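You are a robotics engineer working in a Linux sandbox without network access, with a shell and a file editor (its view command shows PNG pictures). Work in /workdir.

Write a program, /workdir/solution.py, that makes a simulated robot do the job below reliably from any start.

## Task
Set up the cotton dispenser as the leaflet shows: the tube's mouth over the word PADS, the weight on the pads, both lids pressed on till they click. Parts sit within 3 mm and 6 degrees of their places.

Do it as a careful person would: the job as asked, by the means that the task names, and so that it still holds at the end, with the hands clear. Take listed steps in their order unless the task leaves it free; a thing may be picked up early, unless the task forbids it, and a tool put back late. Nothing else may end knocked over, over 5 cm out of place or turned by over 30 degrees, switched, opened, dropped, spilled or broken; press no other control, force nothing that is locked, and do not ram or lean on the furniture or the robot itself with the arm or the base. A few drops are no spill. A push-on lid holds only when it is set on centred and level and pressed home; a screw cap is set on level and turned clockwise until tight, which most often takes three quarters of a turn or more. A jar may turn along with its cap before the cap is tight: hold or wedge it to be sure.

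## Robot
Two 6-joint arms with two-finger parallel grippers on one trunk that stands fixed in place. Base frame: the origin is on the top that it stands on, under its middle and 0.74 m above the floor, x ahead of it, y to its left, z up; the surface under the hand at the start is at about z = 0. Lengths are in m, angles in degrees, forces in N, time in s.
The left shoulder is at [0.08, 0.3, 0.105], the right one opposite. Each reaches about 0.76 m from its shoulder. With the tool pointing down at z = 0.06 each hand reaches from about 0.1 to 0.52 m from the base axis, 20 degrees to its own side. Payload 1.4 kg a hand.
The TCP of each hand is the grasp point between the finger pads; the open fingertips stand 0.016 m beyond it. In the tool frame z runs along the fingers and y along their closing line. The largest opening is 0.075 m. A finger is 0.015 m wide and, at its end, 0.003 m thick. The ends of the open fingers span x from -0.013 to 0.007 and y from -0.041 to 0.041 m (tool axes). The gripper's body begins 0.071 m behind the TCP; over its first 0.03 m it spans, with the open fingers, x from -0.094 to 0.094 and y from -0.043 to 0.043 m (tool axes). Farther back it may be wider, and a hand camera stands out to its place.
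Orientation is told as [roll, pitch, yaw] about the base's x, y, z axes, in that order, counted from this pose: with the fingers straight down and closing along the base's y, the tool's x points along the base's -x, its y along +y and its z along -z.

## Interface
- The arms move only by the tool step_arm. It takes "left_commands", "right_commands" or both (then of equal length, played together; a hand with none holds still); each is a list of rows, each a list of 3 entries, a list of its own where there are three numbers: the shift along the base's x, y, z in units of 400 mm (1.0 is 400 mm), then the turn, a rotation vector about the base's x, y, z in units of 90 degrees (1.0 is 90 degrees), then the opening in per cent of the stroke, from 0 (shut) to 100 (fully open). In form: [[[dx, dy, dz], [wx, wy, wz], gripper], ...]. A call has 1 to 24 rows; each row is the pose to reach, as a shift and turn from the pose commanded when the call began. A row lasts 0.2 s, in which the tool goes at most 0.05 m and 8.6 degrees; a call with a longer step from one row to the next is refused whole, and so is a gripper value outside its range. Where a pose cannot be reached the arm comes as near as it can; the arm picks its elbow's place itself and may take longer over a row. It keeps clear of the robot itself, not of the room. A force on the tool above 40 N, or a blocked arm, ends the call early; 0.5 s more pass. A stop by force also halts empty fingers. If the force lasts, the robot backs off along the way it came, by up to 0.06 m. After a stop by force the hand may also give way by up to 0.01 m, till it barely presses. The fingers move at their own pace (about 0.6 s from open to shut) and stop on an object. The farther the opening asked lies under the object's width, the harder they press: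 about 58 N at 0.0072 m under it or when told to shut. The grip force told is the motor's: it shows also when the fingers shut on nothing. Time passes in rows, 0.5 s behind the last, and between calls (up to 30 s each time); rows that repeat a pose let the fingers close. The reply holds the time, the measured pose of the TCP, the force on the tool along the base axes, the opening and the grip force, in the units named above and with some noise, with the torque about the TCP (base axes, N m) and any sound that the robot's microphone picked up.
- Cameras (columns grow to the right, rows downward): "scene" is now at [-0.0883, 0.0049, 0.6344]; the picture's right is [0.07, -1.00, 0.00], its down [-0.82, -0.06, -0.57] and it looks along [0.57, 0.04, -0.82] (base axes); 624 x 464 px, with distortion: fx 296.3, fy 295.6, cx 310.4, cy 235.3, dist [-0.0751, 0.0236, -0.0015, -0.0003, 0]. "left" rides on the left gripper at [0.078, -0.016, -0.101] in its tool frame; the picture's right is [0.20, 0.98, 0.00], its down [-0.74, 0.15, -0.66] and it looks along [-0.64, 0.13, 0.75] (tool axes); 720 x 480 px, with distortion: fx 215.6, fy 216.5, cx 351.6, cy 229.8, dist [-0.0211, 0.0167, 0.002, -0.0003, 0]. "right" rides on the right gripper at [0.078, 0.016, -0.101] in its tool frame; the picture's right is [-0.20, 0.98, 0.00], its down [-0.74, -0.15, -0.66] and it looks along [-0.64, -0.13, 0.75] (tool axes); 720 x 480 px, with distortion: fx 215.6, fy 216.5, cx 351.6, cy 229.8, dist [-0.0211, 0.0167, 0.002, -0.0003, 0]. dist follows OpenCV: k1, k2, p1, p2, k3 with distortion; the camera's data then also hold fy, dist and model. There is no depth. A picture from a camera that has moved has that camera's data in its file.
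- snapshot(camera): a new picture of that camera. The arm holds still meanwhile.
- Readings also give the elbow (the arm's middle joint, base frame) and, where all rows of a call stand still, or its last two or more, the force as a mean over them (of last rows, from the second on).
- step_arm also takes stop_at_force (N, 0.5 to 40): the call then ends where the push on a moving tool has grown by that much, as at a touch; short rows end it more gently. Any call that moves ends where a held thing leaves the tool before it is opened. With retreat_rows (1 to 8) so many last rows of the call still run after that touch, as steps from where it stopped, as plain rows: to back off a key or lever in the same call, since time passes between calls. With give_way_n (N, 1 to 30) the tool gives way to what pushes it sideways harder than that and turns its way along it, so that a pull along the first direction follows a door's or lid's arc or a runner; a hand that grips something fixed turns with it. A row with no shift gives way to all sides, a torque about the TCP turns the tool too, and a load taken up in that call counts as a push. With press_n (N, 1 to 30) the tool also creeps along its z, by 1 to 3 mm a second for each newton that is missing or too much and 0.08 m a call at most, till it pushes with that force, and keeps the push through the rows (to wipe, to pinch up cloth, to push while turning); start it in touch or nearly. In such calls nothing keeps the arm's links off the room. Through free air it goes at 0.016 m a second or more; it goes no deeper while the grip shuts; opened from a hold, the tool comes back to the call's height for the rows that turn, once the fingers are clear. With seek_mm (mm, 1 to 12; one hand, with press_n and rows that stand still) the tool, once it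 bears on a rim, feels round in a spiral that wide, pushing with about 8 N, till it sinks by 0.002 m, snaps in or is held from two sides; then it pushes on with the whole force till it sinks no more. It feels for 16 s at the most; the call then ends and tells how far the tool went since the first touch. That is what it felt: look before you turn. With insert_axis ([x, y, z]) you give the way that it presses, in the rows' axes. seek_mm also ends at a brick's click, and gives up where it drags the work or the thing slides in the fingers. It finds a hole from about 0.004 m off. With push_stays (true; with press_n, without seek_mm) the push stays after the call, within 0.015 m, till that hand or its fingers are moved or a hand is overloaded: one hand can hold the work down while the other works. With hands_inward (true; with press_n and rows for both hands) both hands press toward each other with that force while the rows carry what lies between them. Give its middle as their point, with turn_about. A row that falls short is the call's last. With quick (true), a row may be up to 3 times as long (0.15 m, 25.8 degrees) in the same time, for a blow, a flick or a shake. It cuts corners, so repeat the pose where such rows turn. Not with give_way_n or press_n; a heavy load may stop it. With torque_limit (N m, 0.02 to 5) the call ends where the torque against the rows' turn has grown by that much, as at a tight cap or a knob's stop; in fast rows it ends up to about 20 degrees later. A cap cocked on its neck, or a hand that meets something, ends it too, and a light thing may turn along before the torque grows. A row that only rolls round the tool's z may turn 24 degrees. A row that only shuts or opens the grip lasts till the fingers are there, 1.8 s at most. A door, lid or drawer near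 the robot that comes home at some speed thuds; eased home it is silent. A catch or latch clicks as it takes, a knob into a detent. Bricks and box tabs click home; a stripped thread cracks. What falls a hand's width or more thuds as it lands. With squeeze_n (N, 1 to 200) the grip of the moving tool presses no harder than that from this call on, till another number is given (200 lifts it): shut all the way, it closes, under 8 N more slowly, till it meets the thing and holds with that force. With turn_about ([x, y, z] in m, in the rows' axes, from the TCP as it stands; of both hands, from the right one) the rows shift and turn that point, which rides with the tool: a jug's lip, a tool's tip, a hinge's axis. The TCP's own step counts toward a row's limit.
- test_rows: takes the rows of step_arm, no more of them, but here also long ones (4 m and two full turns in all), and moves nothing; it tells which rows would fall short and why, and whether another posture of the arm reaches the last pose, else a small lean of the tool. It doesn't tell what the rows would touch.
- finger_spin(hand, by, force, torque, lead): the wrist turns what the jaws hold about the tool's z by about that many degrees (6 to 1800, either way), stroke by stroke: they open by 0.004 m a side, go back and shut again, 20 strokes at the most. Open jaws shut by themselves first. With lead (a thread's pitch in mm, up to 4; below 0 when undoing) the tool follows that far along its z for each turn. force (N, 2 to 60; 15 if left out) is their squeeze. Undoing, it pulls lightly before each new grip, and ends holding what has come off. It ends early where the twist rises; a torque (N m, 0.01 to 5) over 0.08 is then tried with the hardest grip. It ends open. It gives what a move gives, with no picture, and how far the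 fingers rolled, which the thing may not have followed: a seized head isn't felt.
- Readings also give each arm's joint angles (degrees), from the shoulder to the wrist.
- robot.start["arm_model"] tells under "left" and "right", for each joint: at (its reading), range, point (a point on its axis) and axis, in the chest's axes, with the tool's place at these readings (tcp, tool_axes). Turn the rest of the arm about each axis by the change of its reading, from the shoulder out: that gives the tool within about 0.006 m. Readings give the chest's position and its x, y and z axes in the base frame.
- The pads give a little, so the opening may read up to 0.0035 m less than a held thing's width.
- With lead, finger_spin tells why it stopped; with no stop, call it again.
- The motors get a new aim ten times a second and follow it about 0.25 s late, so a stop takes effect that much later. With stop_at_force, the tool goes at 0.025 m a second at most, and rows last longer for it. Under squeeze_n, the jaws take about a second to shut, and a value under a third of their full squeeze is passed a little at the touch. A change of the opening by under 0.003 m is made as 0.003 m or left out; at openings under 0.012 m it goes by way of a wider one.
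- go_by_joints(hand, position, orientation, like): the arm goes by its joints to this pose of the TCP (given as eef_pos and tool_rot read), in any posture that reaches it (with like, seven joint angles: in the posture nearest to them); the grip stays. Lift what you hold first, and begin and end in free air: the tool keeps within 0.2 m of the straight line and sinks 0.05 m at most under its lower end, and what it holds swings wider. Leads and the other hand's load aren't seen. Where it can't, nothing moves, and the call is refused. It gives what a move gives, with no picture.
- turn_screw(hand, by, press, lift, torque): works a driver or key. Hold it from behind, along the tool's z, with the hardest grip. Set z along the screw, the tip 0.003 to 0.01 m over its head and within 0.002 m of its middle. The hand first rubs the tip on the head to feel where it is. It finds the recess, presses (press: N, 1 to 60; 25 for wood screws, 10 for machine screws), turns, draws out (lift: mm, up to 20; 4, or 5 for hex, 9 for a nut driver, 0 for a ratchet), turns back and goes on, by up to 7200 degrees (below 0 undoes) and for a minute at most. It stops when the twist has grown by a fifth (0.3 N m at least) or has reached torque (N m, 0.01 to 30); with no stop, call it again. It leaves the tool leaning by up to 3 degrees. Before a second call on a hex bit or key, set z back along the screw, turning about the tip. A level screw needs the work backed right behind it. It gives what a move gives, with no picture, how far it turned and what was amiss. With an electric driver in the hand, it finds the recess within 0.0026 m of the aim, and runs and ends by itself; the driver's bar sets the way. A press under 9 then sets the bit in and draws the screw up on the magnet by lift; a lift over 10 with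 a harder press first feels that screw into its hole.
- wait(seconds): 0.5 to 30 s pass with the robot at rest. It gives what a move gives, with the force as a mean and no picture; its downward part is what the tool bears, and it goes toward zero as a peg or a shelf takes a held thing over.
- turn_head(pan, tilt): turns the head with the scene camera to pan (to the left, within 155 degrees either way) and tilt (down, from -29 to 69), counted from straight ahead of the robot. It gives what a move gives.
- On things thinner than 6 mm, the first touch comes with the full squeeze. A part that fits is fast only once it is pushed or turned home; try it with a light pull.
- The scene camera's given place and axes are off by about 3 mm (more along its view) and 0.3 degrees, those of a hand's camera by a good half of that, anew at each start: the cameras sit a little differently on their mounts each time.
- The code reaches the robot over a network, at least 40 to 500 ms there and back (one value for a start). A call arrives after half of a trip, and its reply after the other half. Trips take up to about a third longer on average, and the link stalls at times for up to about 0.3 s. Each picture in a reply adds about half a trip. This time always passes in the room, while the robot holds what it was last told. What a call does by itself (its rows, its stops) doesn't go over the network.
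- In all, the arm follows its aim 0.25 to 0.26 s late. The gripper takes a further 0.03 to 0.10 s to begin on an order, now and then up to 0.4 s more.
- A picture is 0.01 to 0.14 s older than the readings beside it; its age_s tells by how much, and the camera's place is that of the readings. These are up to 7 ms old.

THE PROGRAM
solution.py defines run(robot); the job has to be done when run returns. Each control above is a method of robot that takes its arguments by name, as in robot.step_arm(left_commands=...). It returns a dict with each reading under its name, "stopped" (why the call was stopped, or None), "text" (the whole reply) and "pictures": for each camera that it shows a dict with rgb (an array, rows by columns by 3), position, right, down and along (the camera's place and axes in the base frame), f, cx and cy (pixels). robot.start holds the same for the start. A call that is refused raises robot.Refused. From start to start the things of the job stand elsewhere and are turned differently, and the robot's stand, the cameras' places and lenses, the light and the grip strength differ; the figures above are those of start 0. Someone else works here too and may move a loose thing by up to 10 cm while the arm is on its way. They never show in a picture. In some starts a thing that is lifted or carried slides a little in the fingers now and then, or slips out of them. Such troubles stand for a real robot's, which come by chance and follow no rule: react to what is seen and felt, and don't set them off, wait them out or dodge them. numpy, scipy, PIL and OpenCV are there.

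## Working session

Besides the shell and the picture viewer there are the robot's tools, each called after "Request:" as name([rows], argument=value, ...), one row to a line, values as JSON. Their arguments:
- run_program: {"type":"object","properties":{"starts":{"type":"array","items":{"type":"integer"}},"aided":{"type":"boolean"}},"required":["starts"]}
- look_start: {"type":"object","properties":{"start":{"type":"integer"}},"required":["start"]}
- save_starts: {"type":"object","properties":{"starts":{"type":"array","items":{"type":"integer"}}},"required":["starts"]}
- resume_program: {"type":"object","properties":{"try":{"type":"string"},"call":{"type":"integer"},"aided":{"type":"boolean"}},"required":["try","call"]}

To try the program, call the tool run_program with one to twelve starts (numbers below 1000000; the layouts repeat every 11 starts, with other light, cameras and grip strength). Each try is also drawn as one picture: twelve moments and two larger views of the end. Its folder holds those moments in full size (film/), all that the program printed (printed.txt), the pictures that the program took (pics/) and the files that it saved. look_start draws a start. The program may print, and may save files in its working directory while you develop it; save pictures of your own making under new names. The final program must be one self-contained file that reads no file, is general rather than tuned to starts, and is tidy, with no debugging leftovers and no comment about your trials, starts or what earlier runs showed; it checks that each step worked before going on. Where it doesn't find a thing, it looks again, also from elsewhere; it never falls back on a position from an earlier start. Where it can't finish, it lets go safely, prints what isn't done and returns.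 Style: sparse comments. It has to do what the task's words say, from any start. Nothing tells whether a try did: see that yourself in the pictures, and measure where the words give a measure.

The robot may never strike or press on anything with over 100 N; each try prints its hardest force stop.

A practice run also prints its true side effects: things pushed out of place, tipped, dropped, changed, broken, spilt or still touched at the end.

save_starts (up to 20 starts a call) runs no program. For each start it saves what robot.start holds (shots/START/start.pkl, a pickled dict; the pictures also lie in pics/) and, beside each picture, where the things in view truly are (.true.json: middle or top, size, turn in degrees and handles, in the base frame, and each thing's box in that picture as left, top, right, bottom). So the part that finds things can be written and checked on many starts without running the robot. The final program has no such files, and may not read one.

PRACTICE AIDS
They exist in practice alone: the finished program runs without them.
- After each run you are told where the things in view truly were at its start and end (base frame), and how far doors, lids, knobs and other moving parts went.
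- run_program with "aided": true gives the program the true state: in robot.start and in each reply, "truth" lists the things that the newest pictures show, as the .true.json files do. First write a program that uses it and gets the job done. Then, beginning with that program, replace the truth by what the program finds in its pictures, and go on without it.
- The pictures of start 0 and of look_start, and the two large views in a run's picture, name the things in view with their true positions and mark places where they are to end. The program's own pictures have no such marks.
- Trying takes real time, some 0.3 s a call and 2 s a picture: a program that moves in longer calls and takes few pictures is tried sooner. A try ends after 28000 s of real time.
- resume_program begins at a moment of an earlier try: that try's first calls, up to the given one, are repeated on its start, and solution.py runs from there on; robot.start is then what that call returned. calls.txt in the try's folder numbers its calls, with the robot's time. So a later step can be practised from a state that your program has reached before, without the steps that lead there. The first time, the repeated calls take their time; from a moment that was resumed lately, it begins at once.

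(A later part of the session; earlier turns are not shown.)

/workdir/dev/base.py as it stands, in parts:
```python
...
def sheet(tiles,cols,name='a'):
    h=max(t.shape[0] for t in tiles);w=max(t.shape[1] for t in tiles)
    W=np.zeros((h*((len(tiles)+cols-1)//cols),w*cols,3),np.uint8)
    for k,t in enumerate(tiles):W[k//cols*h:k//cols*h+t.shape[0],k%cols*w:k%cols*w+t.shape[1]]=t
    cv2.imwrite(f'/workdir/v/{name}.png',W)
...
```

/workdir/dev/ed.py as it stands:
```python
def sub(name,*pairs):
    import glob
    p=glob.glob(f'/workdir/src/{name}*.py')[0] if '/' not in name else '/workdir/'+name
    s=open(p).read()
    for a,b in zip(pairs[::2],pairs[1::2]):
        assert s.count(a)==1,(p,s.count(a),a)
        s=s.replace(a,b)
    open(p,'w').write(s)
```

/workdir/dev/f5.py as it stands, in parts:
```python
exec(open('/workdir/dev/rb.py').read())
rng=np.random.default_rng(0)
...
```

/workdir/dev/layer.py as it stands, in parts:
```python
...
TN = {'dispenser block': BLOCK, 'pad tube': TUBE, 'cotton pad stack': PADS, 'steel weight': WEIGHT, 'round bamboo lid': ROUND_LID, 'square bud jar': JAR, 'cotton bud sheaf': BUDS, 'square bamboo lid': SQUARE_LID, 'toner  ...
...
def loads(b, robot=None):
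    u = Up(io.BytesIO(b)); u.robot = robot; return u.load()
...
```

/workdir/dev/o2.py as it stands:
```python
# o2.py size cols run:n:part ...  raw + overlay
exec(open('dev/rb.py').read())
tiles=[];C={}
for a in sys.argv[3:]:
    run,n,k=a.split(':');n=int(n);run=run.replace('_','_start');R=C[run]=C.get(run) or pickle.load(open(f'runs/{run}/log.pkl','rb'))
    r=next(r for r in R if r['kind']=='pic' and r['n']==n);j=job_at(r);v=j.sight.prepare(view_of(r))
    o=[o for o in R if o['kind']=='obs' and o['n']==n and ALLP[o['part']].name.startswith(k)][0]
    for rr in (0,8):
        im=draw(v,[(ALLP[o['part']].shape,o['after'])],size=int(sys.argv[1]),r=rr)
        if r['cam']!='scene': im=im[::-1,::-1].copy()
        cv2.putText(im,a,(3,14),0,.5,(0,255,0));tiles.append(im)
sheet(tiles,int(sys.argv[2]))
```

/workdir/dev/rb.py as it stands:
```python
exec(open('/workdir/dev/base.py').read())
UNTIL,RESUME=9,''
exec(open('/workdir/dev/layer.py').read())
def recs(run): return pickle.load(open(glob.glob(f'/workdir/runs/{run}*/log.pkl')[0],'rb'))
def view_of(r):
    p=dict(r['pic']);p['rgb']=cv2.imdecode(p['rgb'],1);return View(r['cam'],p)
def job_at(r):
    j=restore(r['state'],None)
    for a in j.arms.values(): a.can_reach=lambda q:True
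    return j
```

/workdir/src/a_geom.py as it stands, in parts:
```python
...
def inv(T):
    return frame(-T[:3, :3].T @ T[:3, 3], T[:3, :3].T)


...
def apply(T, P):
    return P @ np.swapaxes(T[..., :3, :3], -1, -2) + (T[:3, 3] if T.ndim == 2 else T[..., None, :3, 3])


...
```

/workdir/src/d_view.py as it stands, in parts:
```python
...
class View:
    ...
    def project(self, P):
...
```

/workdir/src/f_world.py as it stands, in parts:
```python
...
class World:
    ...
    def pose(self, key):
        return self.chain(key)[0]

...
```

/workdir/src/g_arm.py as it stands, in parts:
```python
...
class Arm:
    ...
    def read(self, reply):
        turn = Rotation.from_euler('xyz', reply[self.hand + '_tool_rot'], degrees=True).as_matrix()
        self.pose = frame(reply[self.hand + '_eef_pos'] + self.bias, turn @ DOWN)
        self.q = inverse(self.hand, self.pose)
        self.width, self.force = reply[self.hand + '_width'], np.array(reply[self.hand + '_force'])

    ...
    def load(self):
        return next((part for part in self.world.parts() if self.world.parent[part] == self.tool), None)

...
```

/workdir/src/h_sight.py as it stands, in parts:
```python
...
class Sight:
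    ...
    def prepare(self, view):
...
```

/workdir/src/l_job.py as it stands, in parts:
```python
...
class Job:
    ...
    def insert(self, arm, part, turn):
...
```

```bash
cd /workdir && for s in 23 24 25 26 27 28 29 30; do echo "## $s"; grep "DROPPED\|LANDED\|VIEW" runs/021_start$s/out.txt | python -c "
import sys,re
for l in sys.stdin:
    n=l[1:].split()[0]
    if 'DROPPED' in l: print('\n',l.split('DROPPED')[1].strip().replace('.',''),end=' ')
    elif 'LANDED' in l:
        t=eval(l[l.index('{'):]) if '{' in l else {}; print('->',t.get('centre'),'tilt',t.get('tilt'),'pics',n,end=' ')
    else: print(n,end=' ')
print()"; done | grep -v '^$'; grep "TROUBLE\|toner" runs/021_start27/out.txt | head -40 | cut -c1-130
```

```text
## 23
 tube from [373 262  64] -> [0.277, 0.348, 0.027] tilt 90 pics 48 51 54 
 pad stack from [458 348 199] -> [0.539, 0.409, 0.022] tilt 89 pics 75 79 82 -> [0.25, 0.283, 0.012] tilt 0 pics 134 138 143 -> [0.248, 0.413, 0.014] tilt 0 pics 164 167 170 
 jar from [353 -30  95] -> [0.354, -0.205, 0.024] tilt 90 pics 196 199 204 
 bud sheaf from [ 361 -164  164] -> [0.363, -0.21, 0.085] tilt 0 pics 229 233 236 
 square lid from [ 264 -178  122] -> [0.219, -0.238, 0.014] tilt 0 pics 268 271 274 
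 toner from [324  20 105] -> [0.278, -0.081, 0.019] tilt 90 pics 300 303 308 
## 24
 pad stack from [295 168 204] -> [0.354, 0.29, 0.022] tilt 90 pics 91 94 98 
 weight from [214 206 209] -> [0.168, 0.234, 0.012] tilt 0 pics 124 128 131 
 round lid from [186 372 185] -> [0.205, 0.375, 0.014] tilt 0 pics 163 166 170 
 jar from [317 -22  94] -> [0.332, -0.152, 0.024] tilt 90 pics 198 201 206 
 bud sheaf from [ 343 -266  202] -> [0.401, -0.276, 0.018] tilt 90 pics 229 233 236 
 square lid from [199 -57 196] -> [0.17, -0.099, 0.024] tilt 90 pics 265 268 271 
 toner from [260 -55 111] -> [0.245, -0.164, 0.019] tilt 90 pics 296 299 302 
## 25
 pad stack from [422 344 170] -> [0.512, 0.404, 0.022] tilt 89 pics 82 85 88 
 weight from [310 319 201] -> [0.265, 0.376, 0.012] tilt 135 pics 113 116 119 
 round lid from [206 437 188] -> [0.207, 0.437, 0.014] tilt 0 pics 144 147 151 
 jar from [304 126  97] -> [0.216, 0.206, 0.024] tilt 90 pics 177 180 186 
 bud sheaf from [353 209 136] -> [0.296, 0.061, 0.018] tilt 90 pics 217 221 224 -> [0.307, -0.007, 0.016] tilt 142 pics 277 281 284 
 toner from [276  40 115] -> [0.415, -0.032, 0.019] tilt 90 pics 317 320 325 
## 26
 pad stack from [338 413 161] -> [0.402, 0.436, 0.022] tilt 89 pics 80 83 86 
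 weight from [255 127 197] -> [0.225, 0.109, 0.012] tilt 0 pics 112 115 120 
 round lid from [337 227 198] -> [0.367, 0.263, 0.014] tilt 0 pics 147 150 153 
 bud sheaf from [302  -3 202] -> [0.247, -0.109, 0.018] tilt 90 pics 206 209 214 
 square lid from [ 213 -107  188] -> [0.176, -0.146, 0.014] tilt 0 pics 236 239 242 
 toner from [ 428 -161   88] -> [0.369, -0.237, 0.019] tilt 90 pics 270 273 277 
## 27
 pad stack from [340 322 205] -> [0.378, 0.353, 0.022] tilt 90 pics 281 284 288 -> [0.114, 0.319, 0.012] tilt 0 pics 317 321 324 
 round lid from [294 331 208] -> [0.266, 0.377, 0.014] tilt 0 pics 357 360 363 
 bud sheaf from [382  37 139] -> [0.394, -0.022, 0.037] tilt 0 pics 420 423 428 
 square lid from [321 130 198] -> [0.177, 0.129, 0.014] tilt 0 pics 453 456 459 
 toner from [311  37  67] -> [0.211, -0.049, 0.019] tilt 90 pics 492 495 498 
## 28
 tube from [384 231  65] -> [0.283, 0.309, 0.027] tilt 90 pics 47 50 53 
 pad stack from [342 208 193] -> [0.249, 0.205, 0.022] tilt 90 pics 75 79 84 
 weight from [183 234 158] -> [0.182, 0.235, 0.012] tilt 0 pics 110 114 117 
 round lid from [302 337 195] -> [0.315, 0.432, 0.016] tilt 145 pics 146 149 152 
 bud sheaf from [ 424 -278  170] -> [0.487, -0.315, 0.018] tilt 90 pics 208 211 215 
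 square lid from [383  97 149] -> [0.348, 0.042, 0.042] tilt 0 pics 242 245 248 
 toner from [379 -84 117] -> [0.378, -0.189, 0.019] tilt 90 pics 274 277 281 
## 29
 tube from [397 421  75] -> [0.429, 0.342, 0.027] tilt 90 pics 60 63 66 
 pad stack from [347 473 176] -> [0.442, 0.526, 0.022] tilt 89 pics 86 90 94 -> [0.136, 0.384, 0.012] tilt 0 pics 143 146 152 
 round lid from [260 397 193] -> [0.246, 0.445, 0.014] tilt 0 pics 178 181 184 
 bud sheaf from [178 -51 168] -> [0.143, -0.142, 0.018] tilt 90 pics 285 288 295 
 square lid from [171  39 156] -> [0.129, 0.006, 0.014] tilt 0 pics 327 330 333 
 toner from [354  49  58] -> [0.369, -0.029, 0.053] tilt 0 pics 362 365 370 
## 30
 tube from [303 217  64] -> [0.331, 0.395, 0.027] tilt 90 pics 53 56 59 -> [0.355, 0.448, 0.033] tilt 0 pics 140 144 148 
 weight from [285 282 160] -> [0.276, 0.281, 0.012] tilt 0 pics 172 175 178 
 round lid from [201 340 191] -> [0.305, 0.301, 0.018] tilt 13 pics 203 206 209 
 bud sheaf from [ 322 -268  169] -> [0.384, -0.269, 0.018] tilt 90 pics 265 268 272 
 square lid from [ 333 -148  156] -> [0.345, -0.165, 0.014] tilt 0 pics 298 301 304 
 toner from [400 -88  89] -> [0.394, 0.007, 0.019] tilt 90 pics 328 331 334 
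[3 10]     obs scene toner True q0.66 s1 n97 d [ 0.1 -0.8 -1.7  0.  -0.   1. ] err [ 4.9 -4.5 -0. ] 154.1
[3 10]     obs scene toner True q0.66 s1 n108 d [ 1.5 -0.6 -1.4  0.   0.  -0.5] err [ 6.  -5.2 -0. ] -2.4
[3 10]   search scene toner True 13.9s err [ 6.  -5.2 -0. ] -2.4
[4 37] drops planned ['pad stack', 'weight', 'round lid', 'bud sheaf', 'square lid', 'toner']
[7 42]     obs left toner True q0.68 s1 n106 q0.69 s1 n106 d [ 0.1  0.3 -1.9  0.2  0.1  0.3] err [ 5.5 -4.4 -0.1] -2.2
[10 45]     obs left toner True q0.66 s2 n82 q0.66 s1 n82 d [-0.9 -0.2 -1.   0.1  0.  -0. ] err [ 5.2 -4.1 -0.1] -2.0
[16 58]     obs right toner None  d [0. 0. 0. 0. 0. 0.] err [ 5.4 -4.5 -0.1] -2.0
[19 64]     obs right toner None q0.38 s4 n109 q0.38 s1 n109 d [0. 0. 0. 0. 0. 0.] err [ 4.4 -4.5 -0.1] -2.1
[22 67]     obs right toner None q0.35 s5 n109 q0.37 s1 n109 d [0. 0. 0. 0. 0. 0.] err [ 4.  -4.4 -0.1] -2.1
[25 74]     obs scene toner True q0.67 s14 n96 d [-34.2  13.7  -0.7   0.1   0.    4.4] err [ 6.6 -4.8 -0. ] 157.4
[25 74]     obs scene toner True q0.67 s0 n108 d [-0.2  0.2 -0.3  0.   0.   2.4] err [ 6.4 -4.7 -0.1] -2.1
[25 74]   search scene toner True 5.3s err [ 6.4 -4.7 -0.1] -2.1
[28 84]     obs right toner None q0.37 s2 n109 q0.37 s1 n109 d [0. 0. 0. 0. 0. 0.] err [ 6.3 -4.7 -0.1] -2.1
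[31 88]     obs right toner None q0.37 s3 n109 q0.38 s1 n109 d [0. 0. 0. 0. 0. 0.] err [ 6.1 -4.7 -0.1] -2.1
[34 92]     obs right toner True q0.54 s1 n94 d [ 2.1 -0.3 -0.6  0.   0.  -6.2] err [ 6.9 -4.  -0.1] -3.2
[34 92]   search right toner True 10.8s err [ 6.9 -4.  -0.1] -3.2
[37 105]     obs right toner None q0.37 s3 n110 q0.37 s2 n111 d [0. 0. 0. 0. 0. 0.] err [ 6.9 -4.  -0.1] -3.2
[40 108]     obs right toner None q0.40 s3 n110 q0.40 s2 n110 d [0. 0. 0. 0. 0. 0.] err [ 6.8 -4.  -0.1] -3.2
[45 120]     obs left toner True q0.62 s0 n89 d [-2.8  1.2 -0.2 -0.2  0.1  0. ] err [ 6.4 -3.  -0. ] 123.0
[45 120]     obs left toner True q0.63 s0 n110 d [ 0.2 -0.2 -0.1 -0.1  0.   1.9] err [ 6.6 -3.2 -0. ] -1.1
[45 120]   search left toner True 3.9s err [ 6.6 -3.2 -0. ] -1.1
[50 136]     obs right toner None q0.44 s2 n115 q0.44 s2 n115 d [0. 0. 0. 0. 0. 0.] err [ 6.6 -3.2 -0. ] -1.1
[53 140]     obs right toner None q0.41 s1 n114 q0.42 s1 n114 d [0. 0. 0. 0. 0. 0.] err [ 6.6 -3.1 -0. ] -1.1
[56 145]     obs right toner True q0.57 s2 n95 d [ 0.3 -0.3 -1.5 -0.1  0.   4.6] err [ 6.6 -4.1 -0.1] 157.6
[56 145]     obs right toner True q0.56 s1 n109 d [ 0.3 -0.2 -0.5 -0.   0.   2.2] err [ 6.8 -4.2 -0.1] -2.3
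[56 145]   search right toner True 2.9s err [ 6.8 -4.2 -0.1] -2.3
[59 153]     obs right toner None q0.34 s1 n109 q0.34 s1 n109 d [0. 0. 0. 0. 0. 0.] err [ 6.8 -4.2 -0.1] -2.3
[62 157]     obs right toner None q0.39 s2 n109 q0.39 s1 n109 d [0. 0. 0. 0. 0. 0.] err [ 6.8 -4.2 -0.1] -2.3
[67 169]   search left toner False 7.2s 
[70 179]     obs left toner True q0.69 s1 n88 d [ 2.8 -2.9 -0.4  0.   0.   0. ] err [ 5.5 -4.8 -0.1] 93.0
[70 179]     obs left toner True q0.70 s1 n106 d [ 0.2 -0.4 -0.2  0.  -0.   1.6] err [ 5.8 -5.2 -0.1] -1.4
[70 179]   search left toner True 4.2s err [ 5.8 -5.2 -0.1] -1.4
[75 194]     obs right toner None q0.37 s3 n109 q0.38 s1 n109 d [0. 0. 0. 0. 0. 0.] err [ 5.8 -5.2 -0.1] -1.4
[78 197]     obs right toner None q0.35 s5 n109 q0.36 s2 n109 d [0. 0. 0. 0. 0. 0.] err [ 5.7 -5.2 -0.1] -1.4
[83 209]   search left toner False 7.1s 
[86 220]     obs left toner True q0.67 s0 n85 d [-1.3  0.2 -0.2  0.   0.  -3. ] err [ 6.  -4.7 -0. ] 0.0
[86 220]   search left toner True 5.6s err [ 6.  -4.7 -0. ] 0.0
[91 236]     obs right toner None q0.36 s1 n109 q0.35 s1 n108 d [0. 0. 0. 0. 0. 0.] err [ 6.  -4.7 -0. ] 0.0
[94 240]     obs right toner None q0.37 s2 n110 q0.37 s1 n110 d [0. 0. 0. 0. 0. 0.] err [ 5.9 -4.7 -0. ] 0.0
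[98 248]     obs scene toner True q0.66 s5 n97 d [-18.1   9.3  -0.6   0.    0.    0.5] err [ 7.1 -4.  -0. ] 153.6
```

```bash
cd /workdir && python dev/o2.py 300 6 021_27:19:ton 021_27:7:ton 021_27:34:ton
```

```text
(no output)
```

View /workdir/v/a.png

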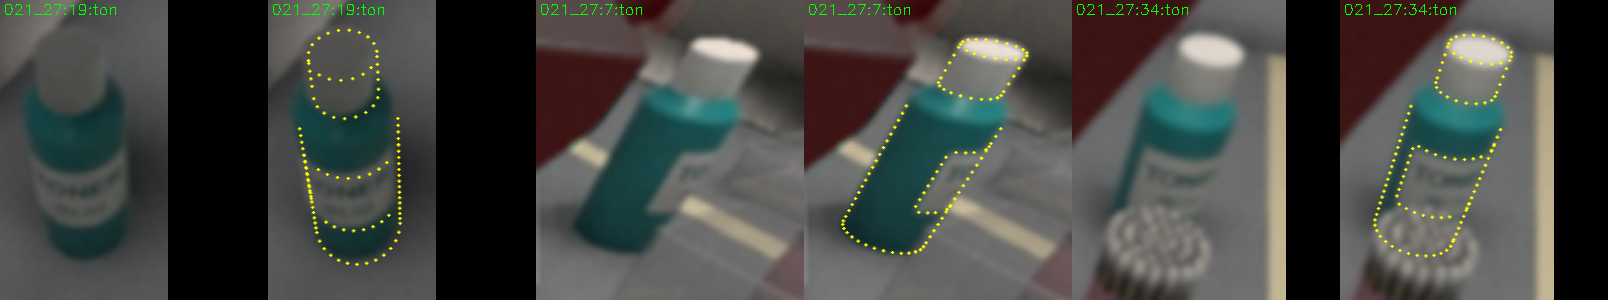

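```bash
cd /workdir && python - <<'E'
import sys; sys.path.insert(0,'dev')
from ed import sub
sub('b_','[-0.7, 0.2, 0.5]','[-1.5, 0.4, 1.1]')
E
cat > dev/fd.py <<'E'
# dataset of landed parts
exec(open('/workdir/dev/rb.py').read())
import re,os
def cases(prefix='021'):
    f=f'/workdir/dev/fd_{prefix}.pkl'
    if not os.path.exists(f):
        out=[]
        for run in sorted(glob.glob(f'/workdir/runs/{prefix}*')):
            R={r['n']:r for r in pickle.load(open(run+'/log.pkl','rb')) if r['kind']=='pic'}
            for l in open(run+'/out.txt'):
                n=int(l[1:].split()[0]) if l[0]=='[' else 0
                if 'LANDED' in l:
                    t=eval(l[l.index('{'):]);out.append(dict(run=run[-2:],t=t,pics=[R[n]]))
                elif 'VIEW' in l: out[-1]['pics'].append(R[n])
        pickle.dump(out,open(f,'wb'))
    C=pickle.load(open(f,'rb'))
    for c in C: c['part']=TN[c['t']['name']]
    return C
def crop(v,j,c,size=250,half=0.085):
    P=apply(inv(j.world.pose(v.name)),np.array(c));u=v.project(P);h=half*v.focal[0]/P[2]
    s=size/2/h;A=np.array([[s,0,size/2-s*u[0]],[0,s,size/2-s*u[1]]])
    im=np.clip(v.rgb[...,::-1]*120/v.level,0,255).astype(np.uint8)
    return cv2.warpAffine(im,A,(size,size),flags=cv2.INTER_CUBIC),A
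E
cat > dev/f6.py <<'E'
exec(open('/workdir/dev/fd.py').read())
tiles=[]
for c in cases():
    if c['part'].name.startswith(tuple(sys.argv[1].split(','))) and c['t']['tilt']>10:
        for r in c['pics']:
            j=job_at(r);v=j.sight.prepare(view_of(r));im,A=crop(v,j,loads(r['truth'])[c['part']]['centre'],int(sys.argv[2]),float(sys.argv[3]))
            cv2.putText(im,'%s:%d'%(c['run'],r['n']),(3,14),0,.5,(0,255,0));tiles.append(im)
sheet(tiles,6)
E
python dev/f6.py tube,jar 300 0.08
```

```text
(no output)
```

View /workdir/v/a.png

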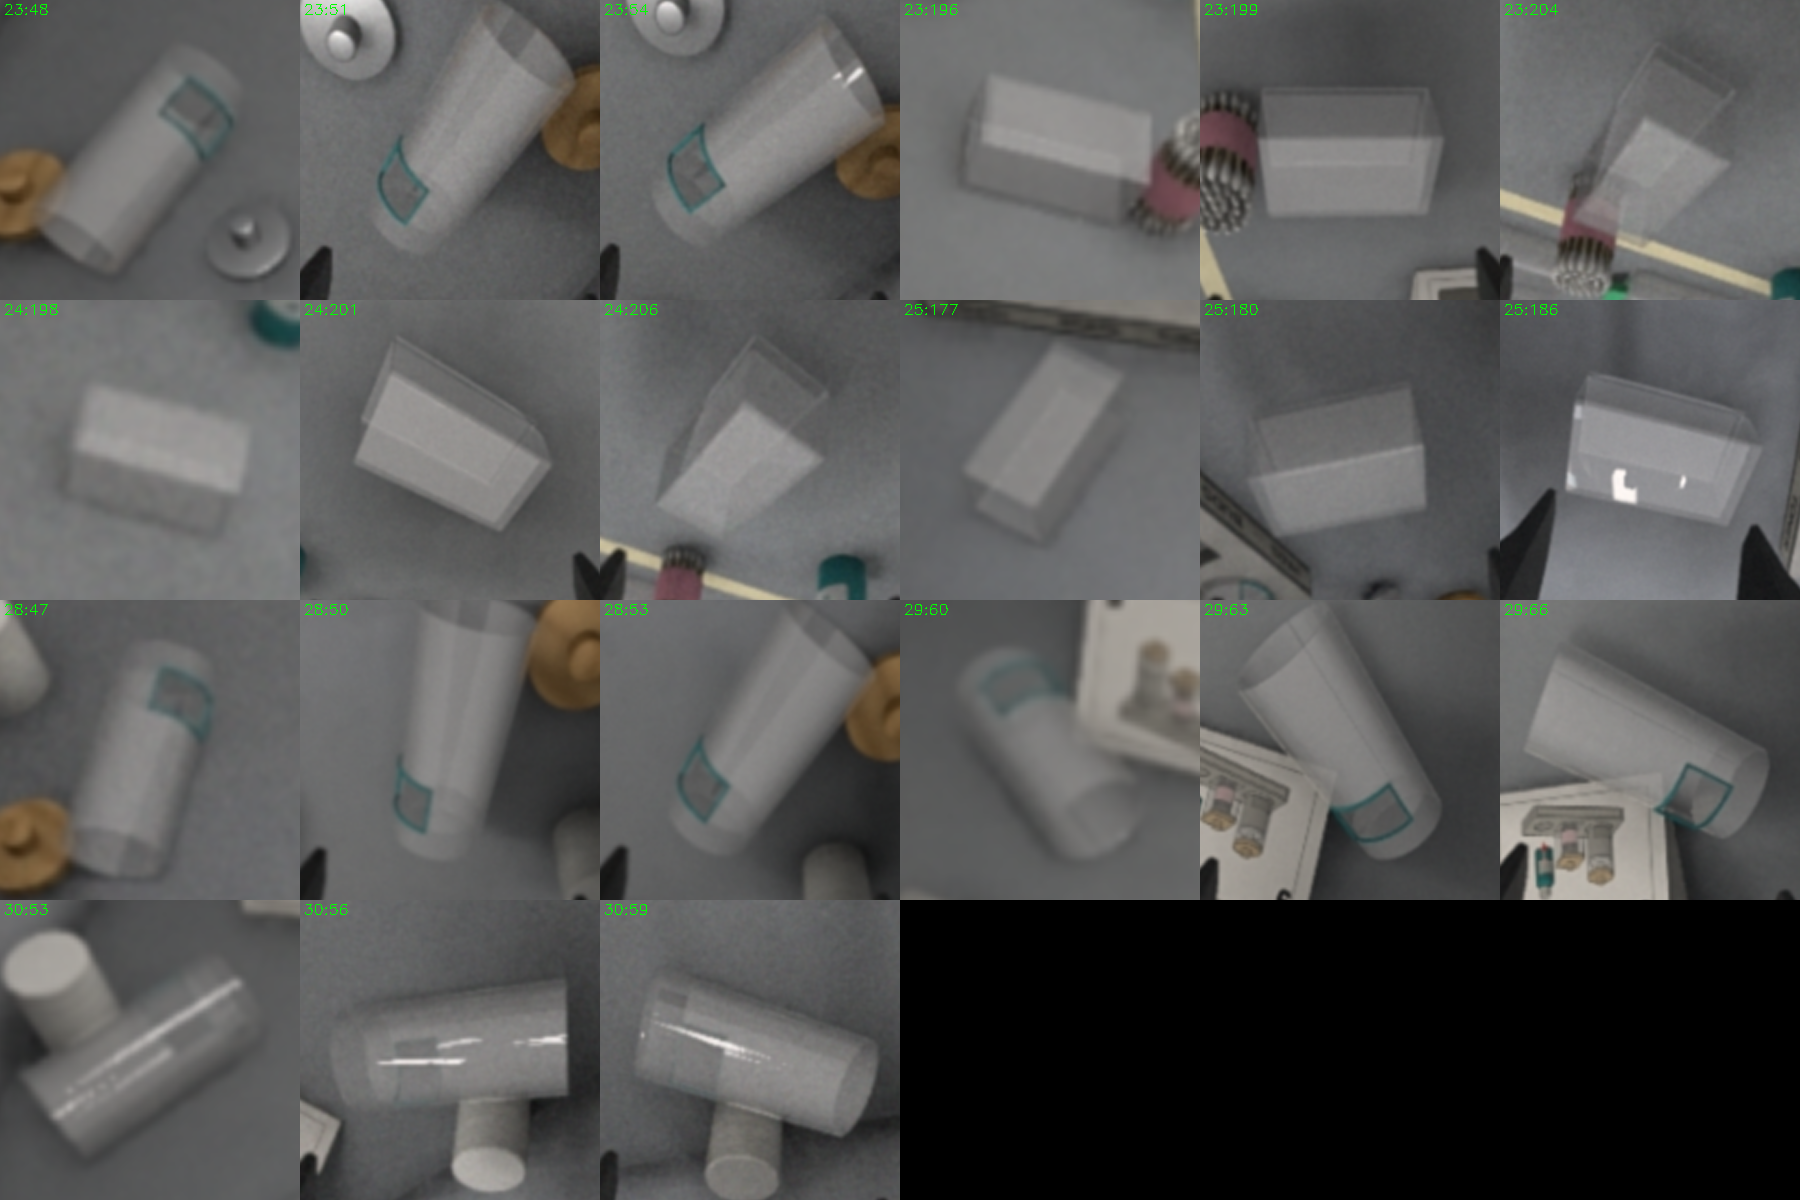

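```bash
cd /workdir && sed -i 's/sheet(tiles,6)/sheet(tiles,int(sys.argv[4]))/' dev/f6.py && python dev/f6.py pad,bud,wei,rou,squ 150 0.06 12
```

```text
(no output)
```

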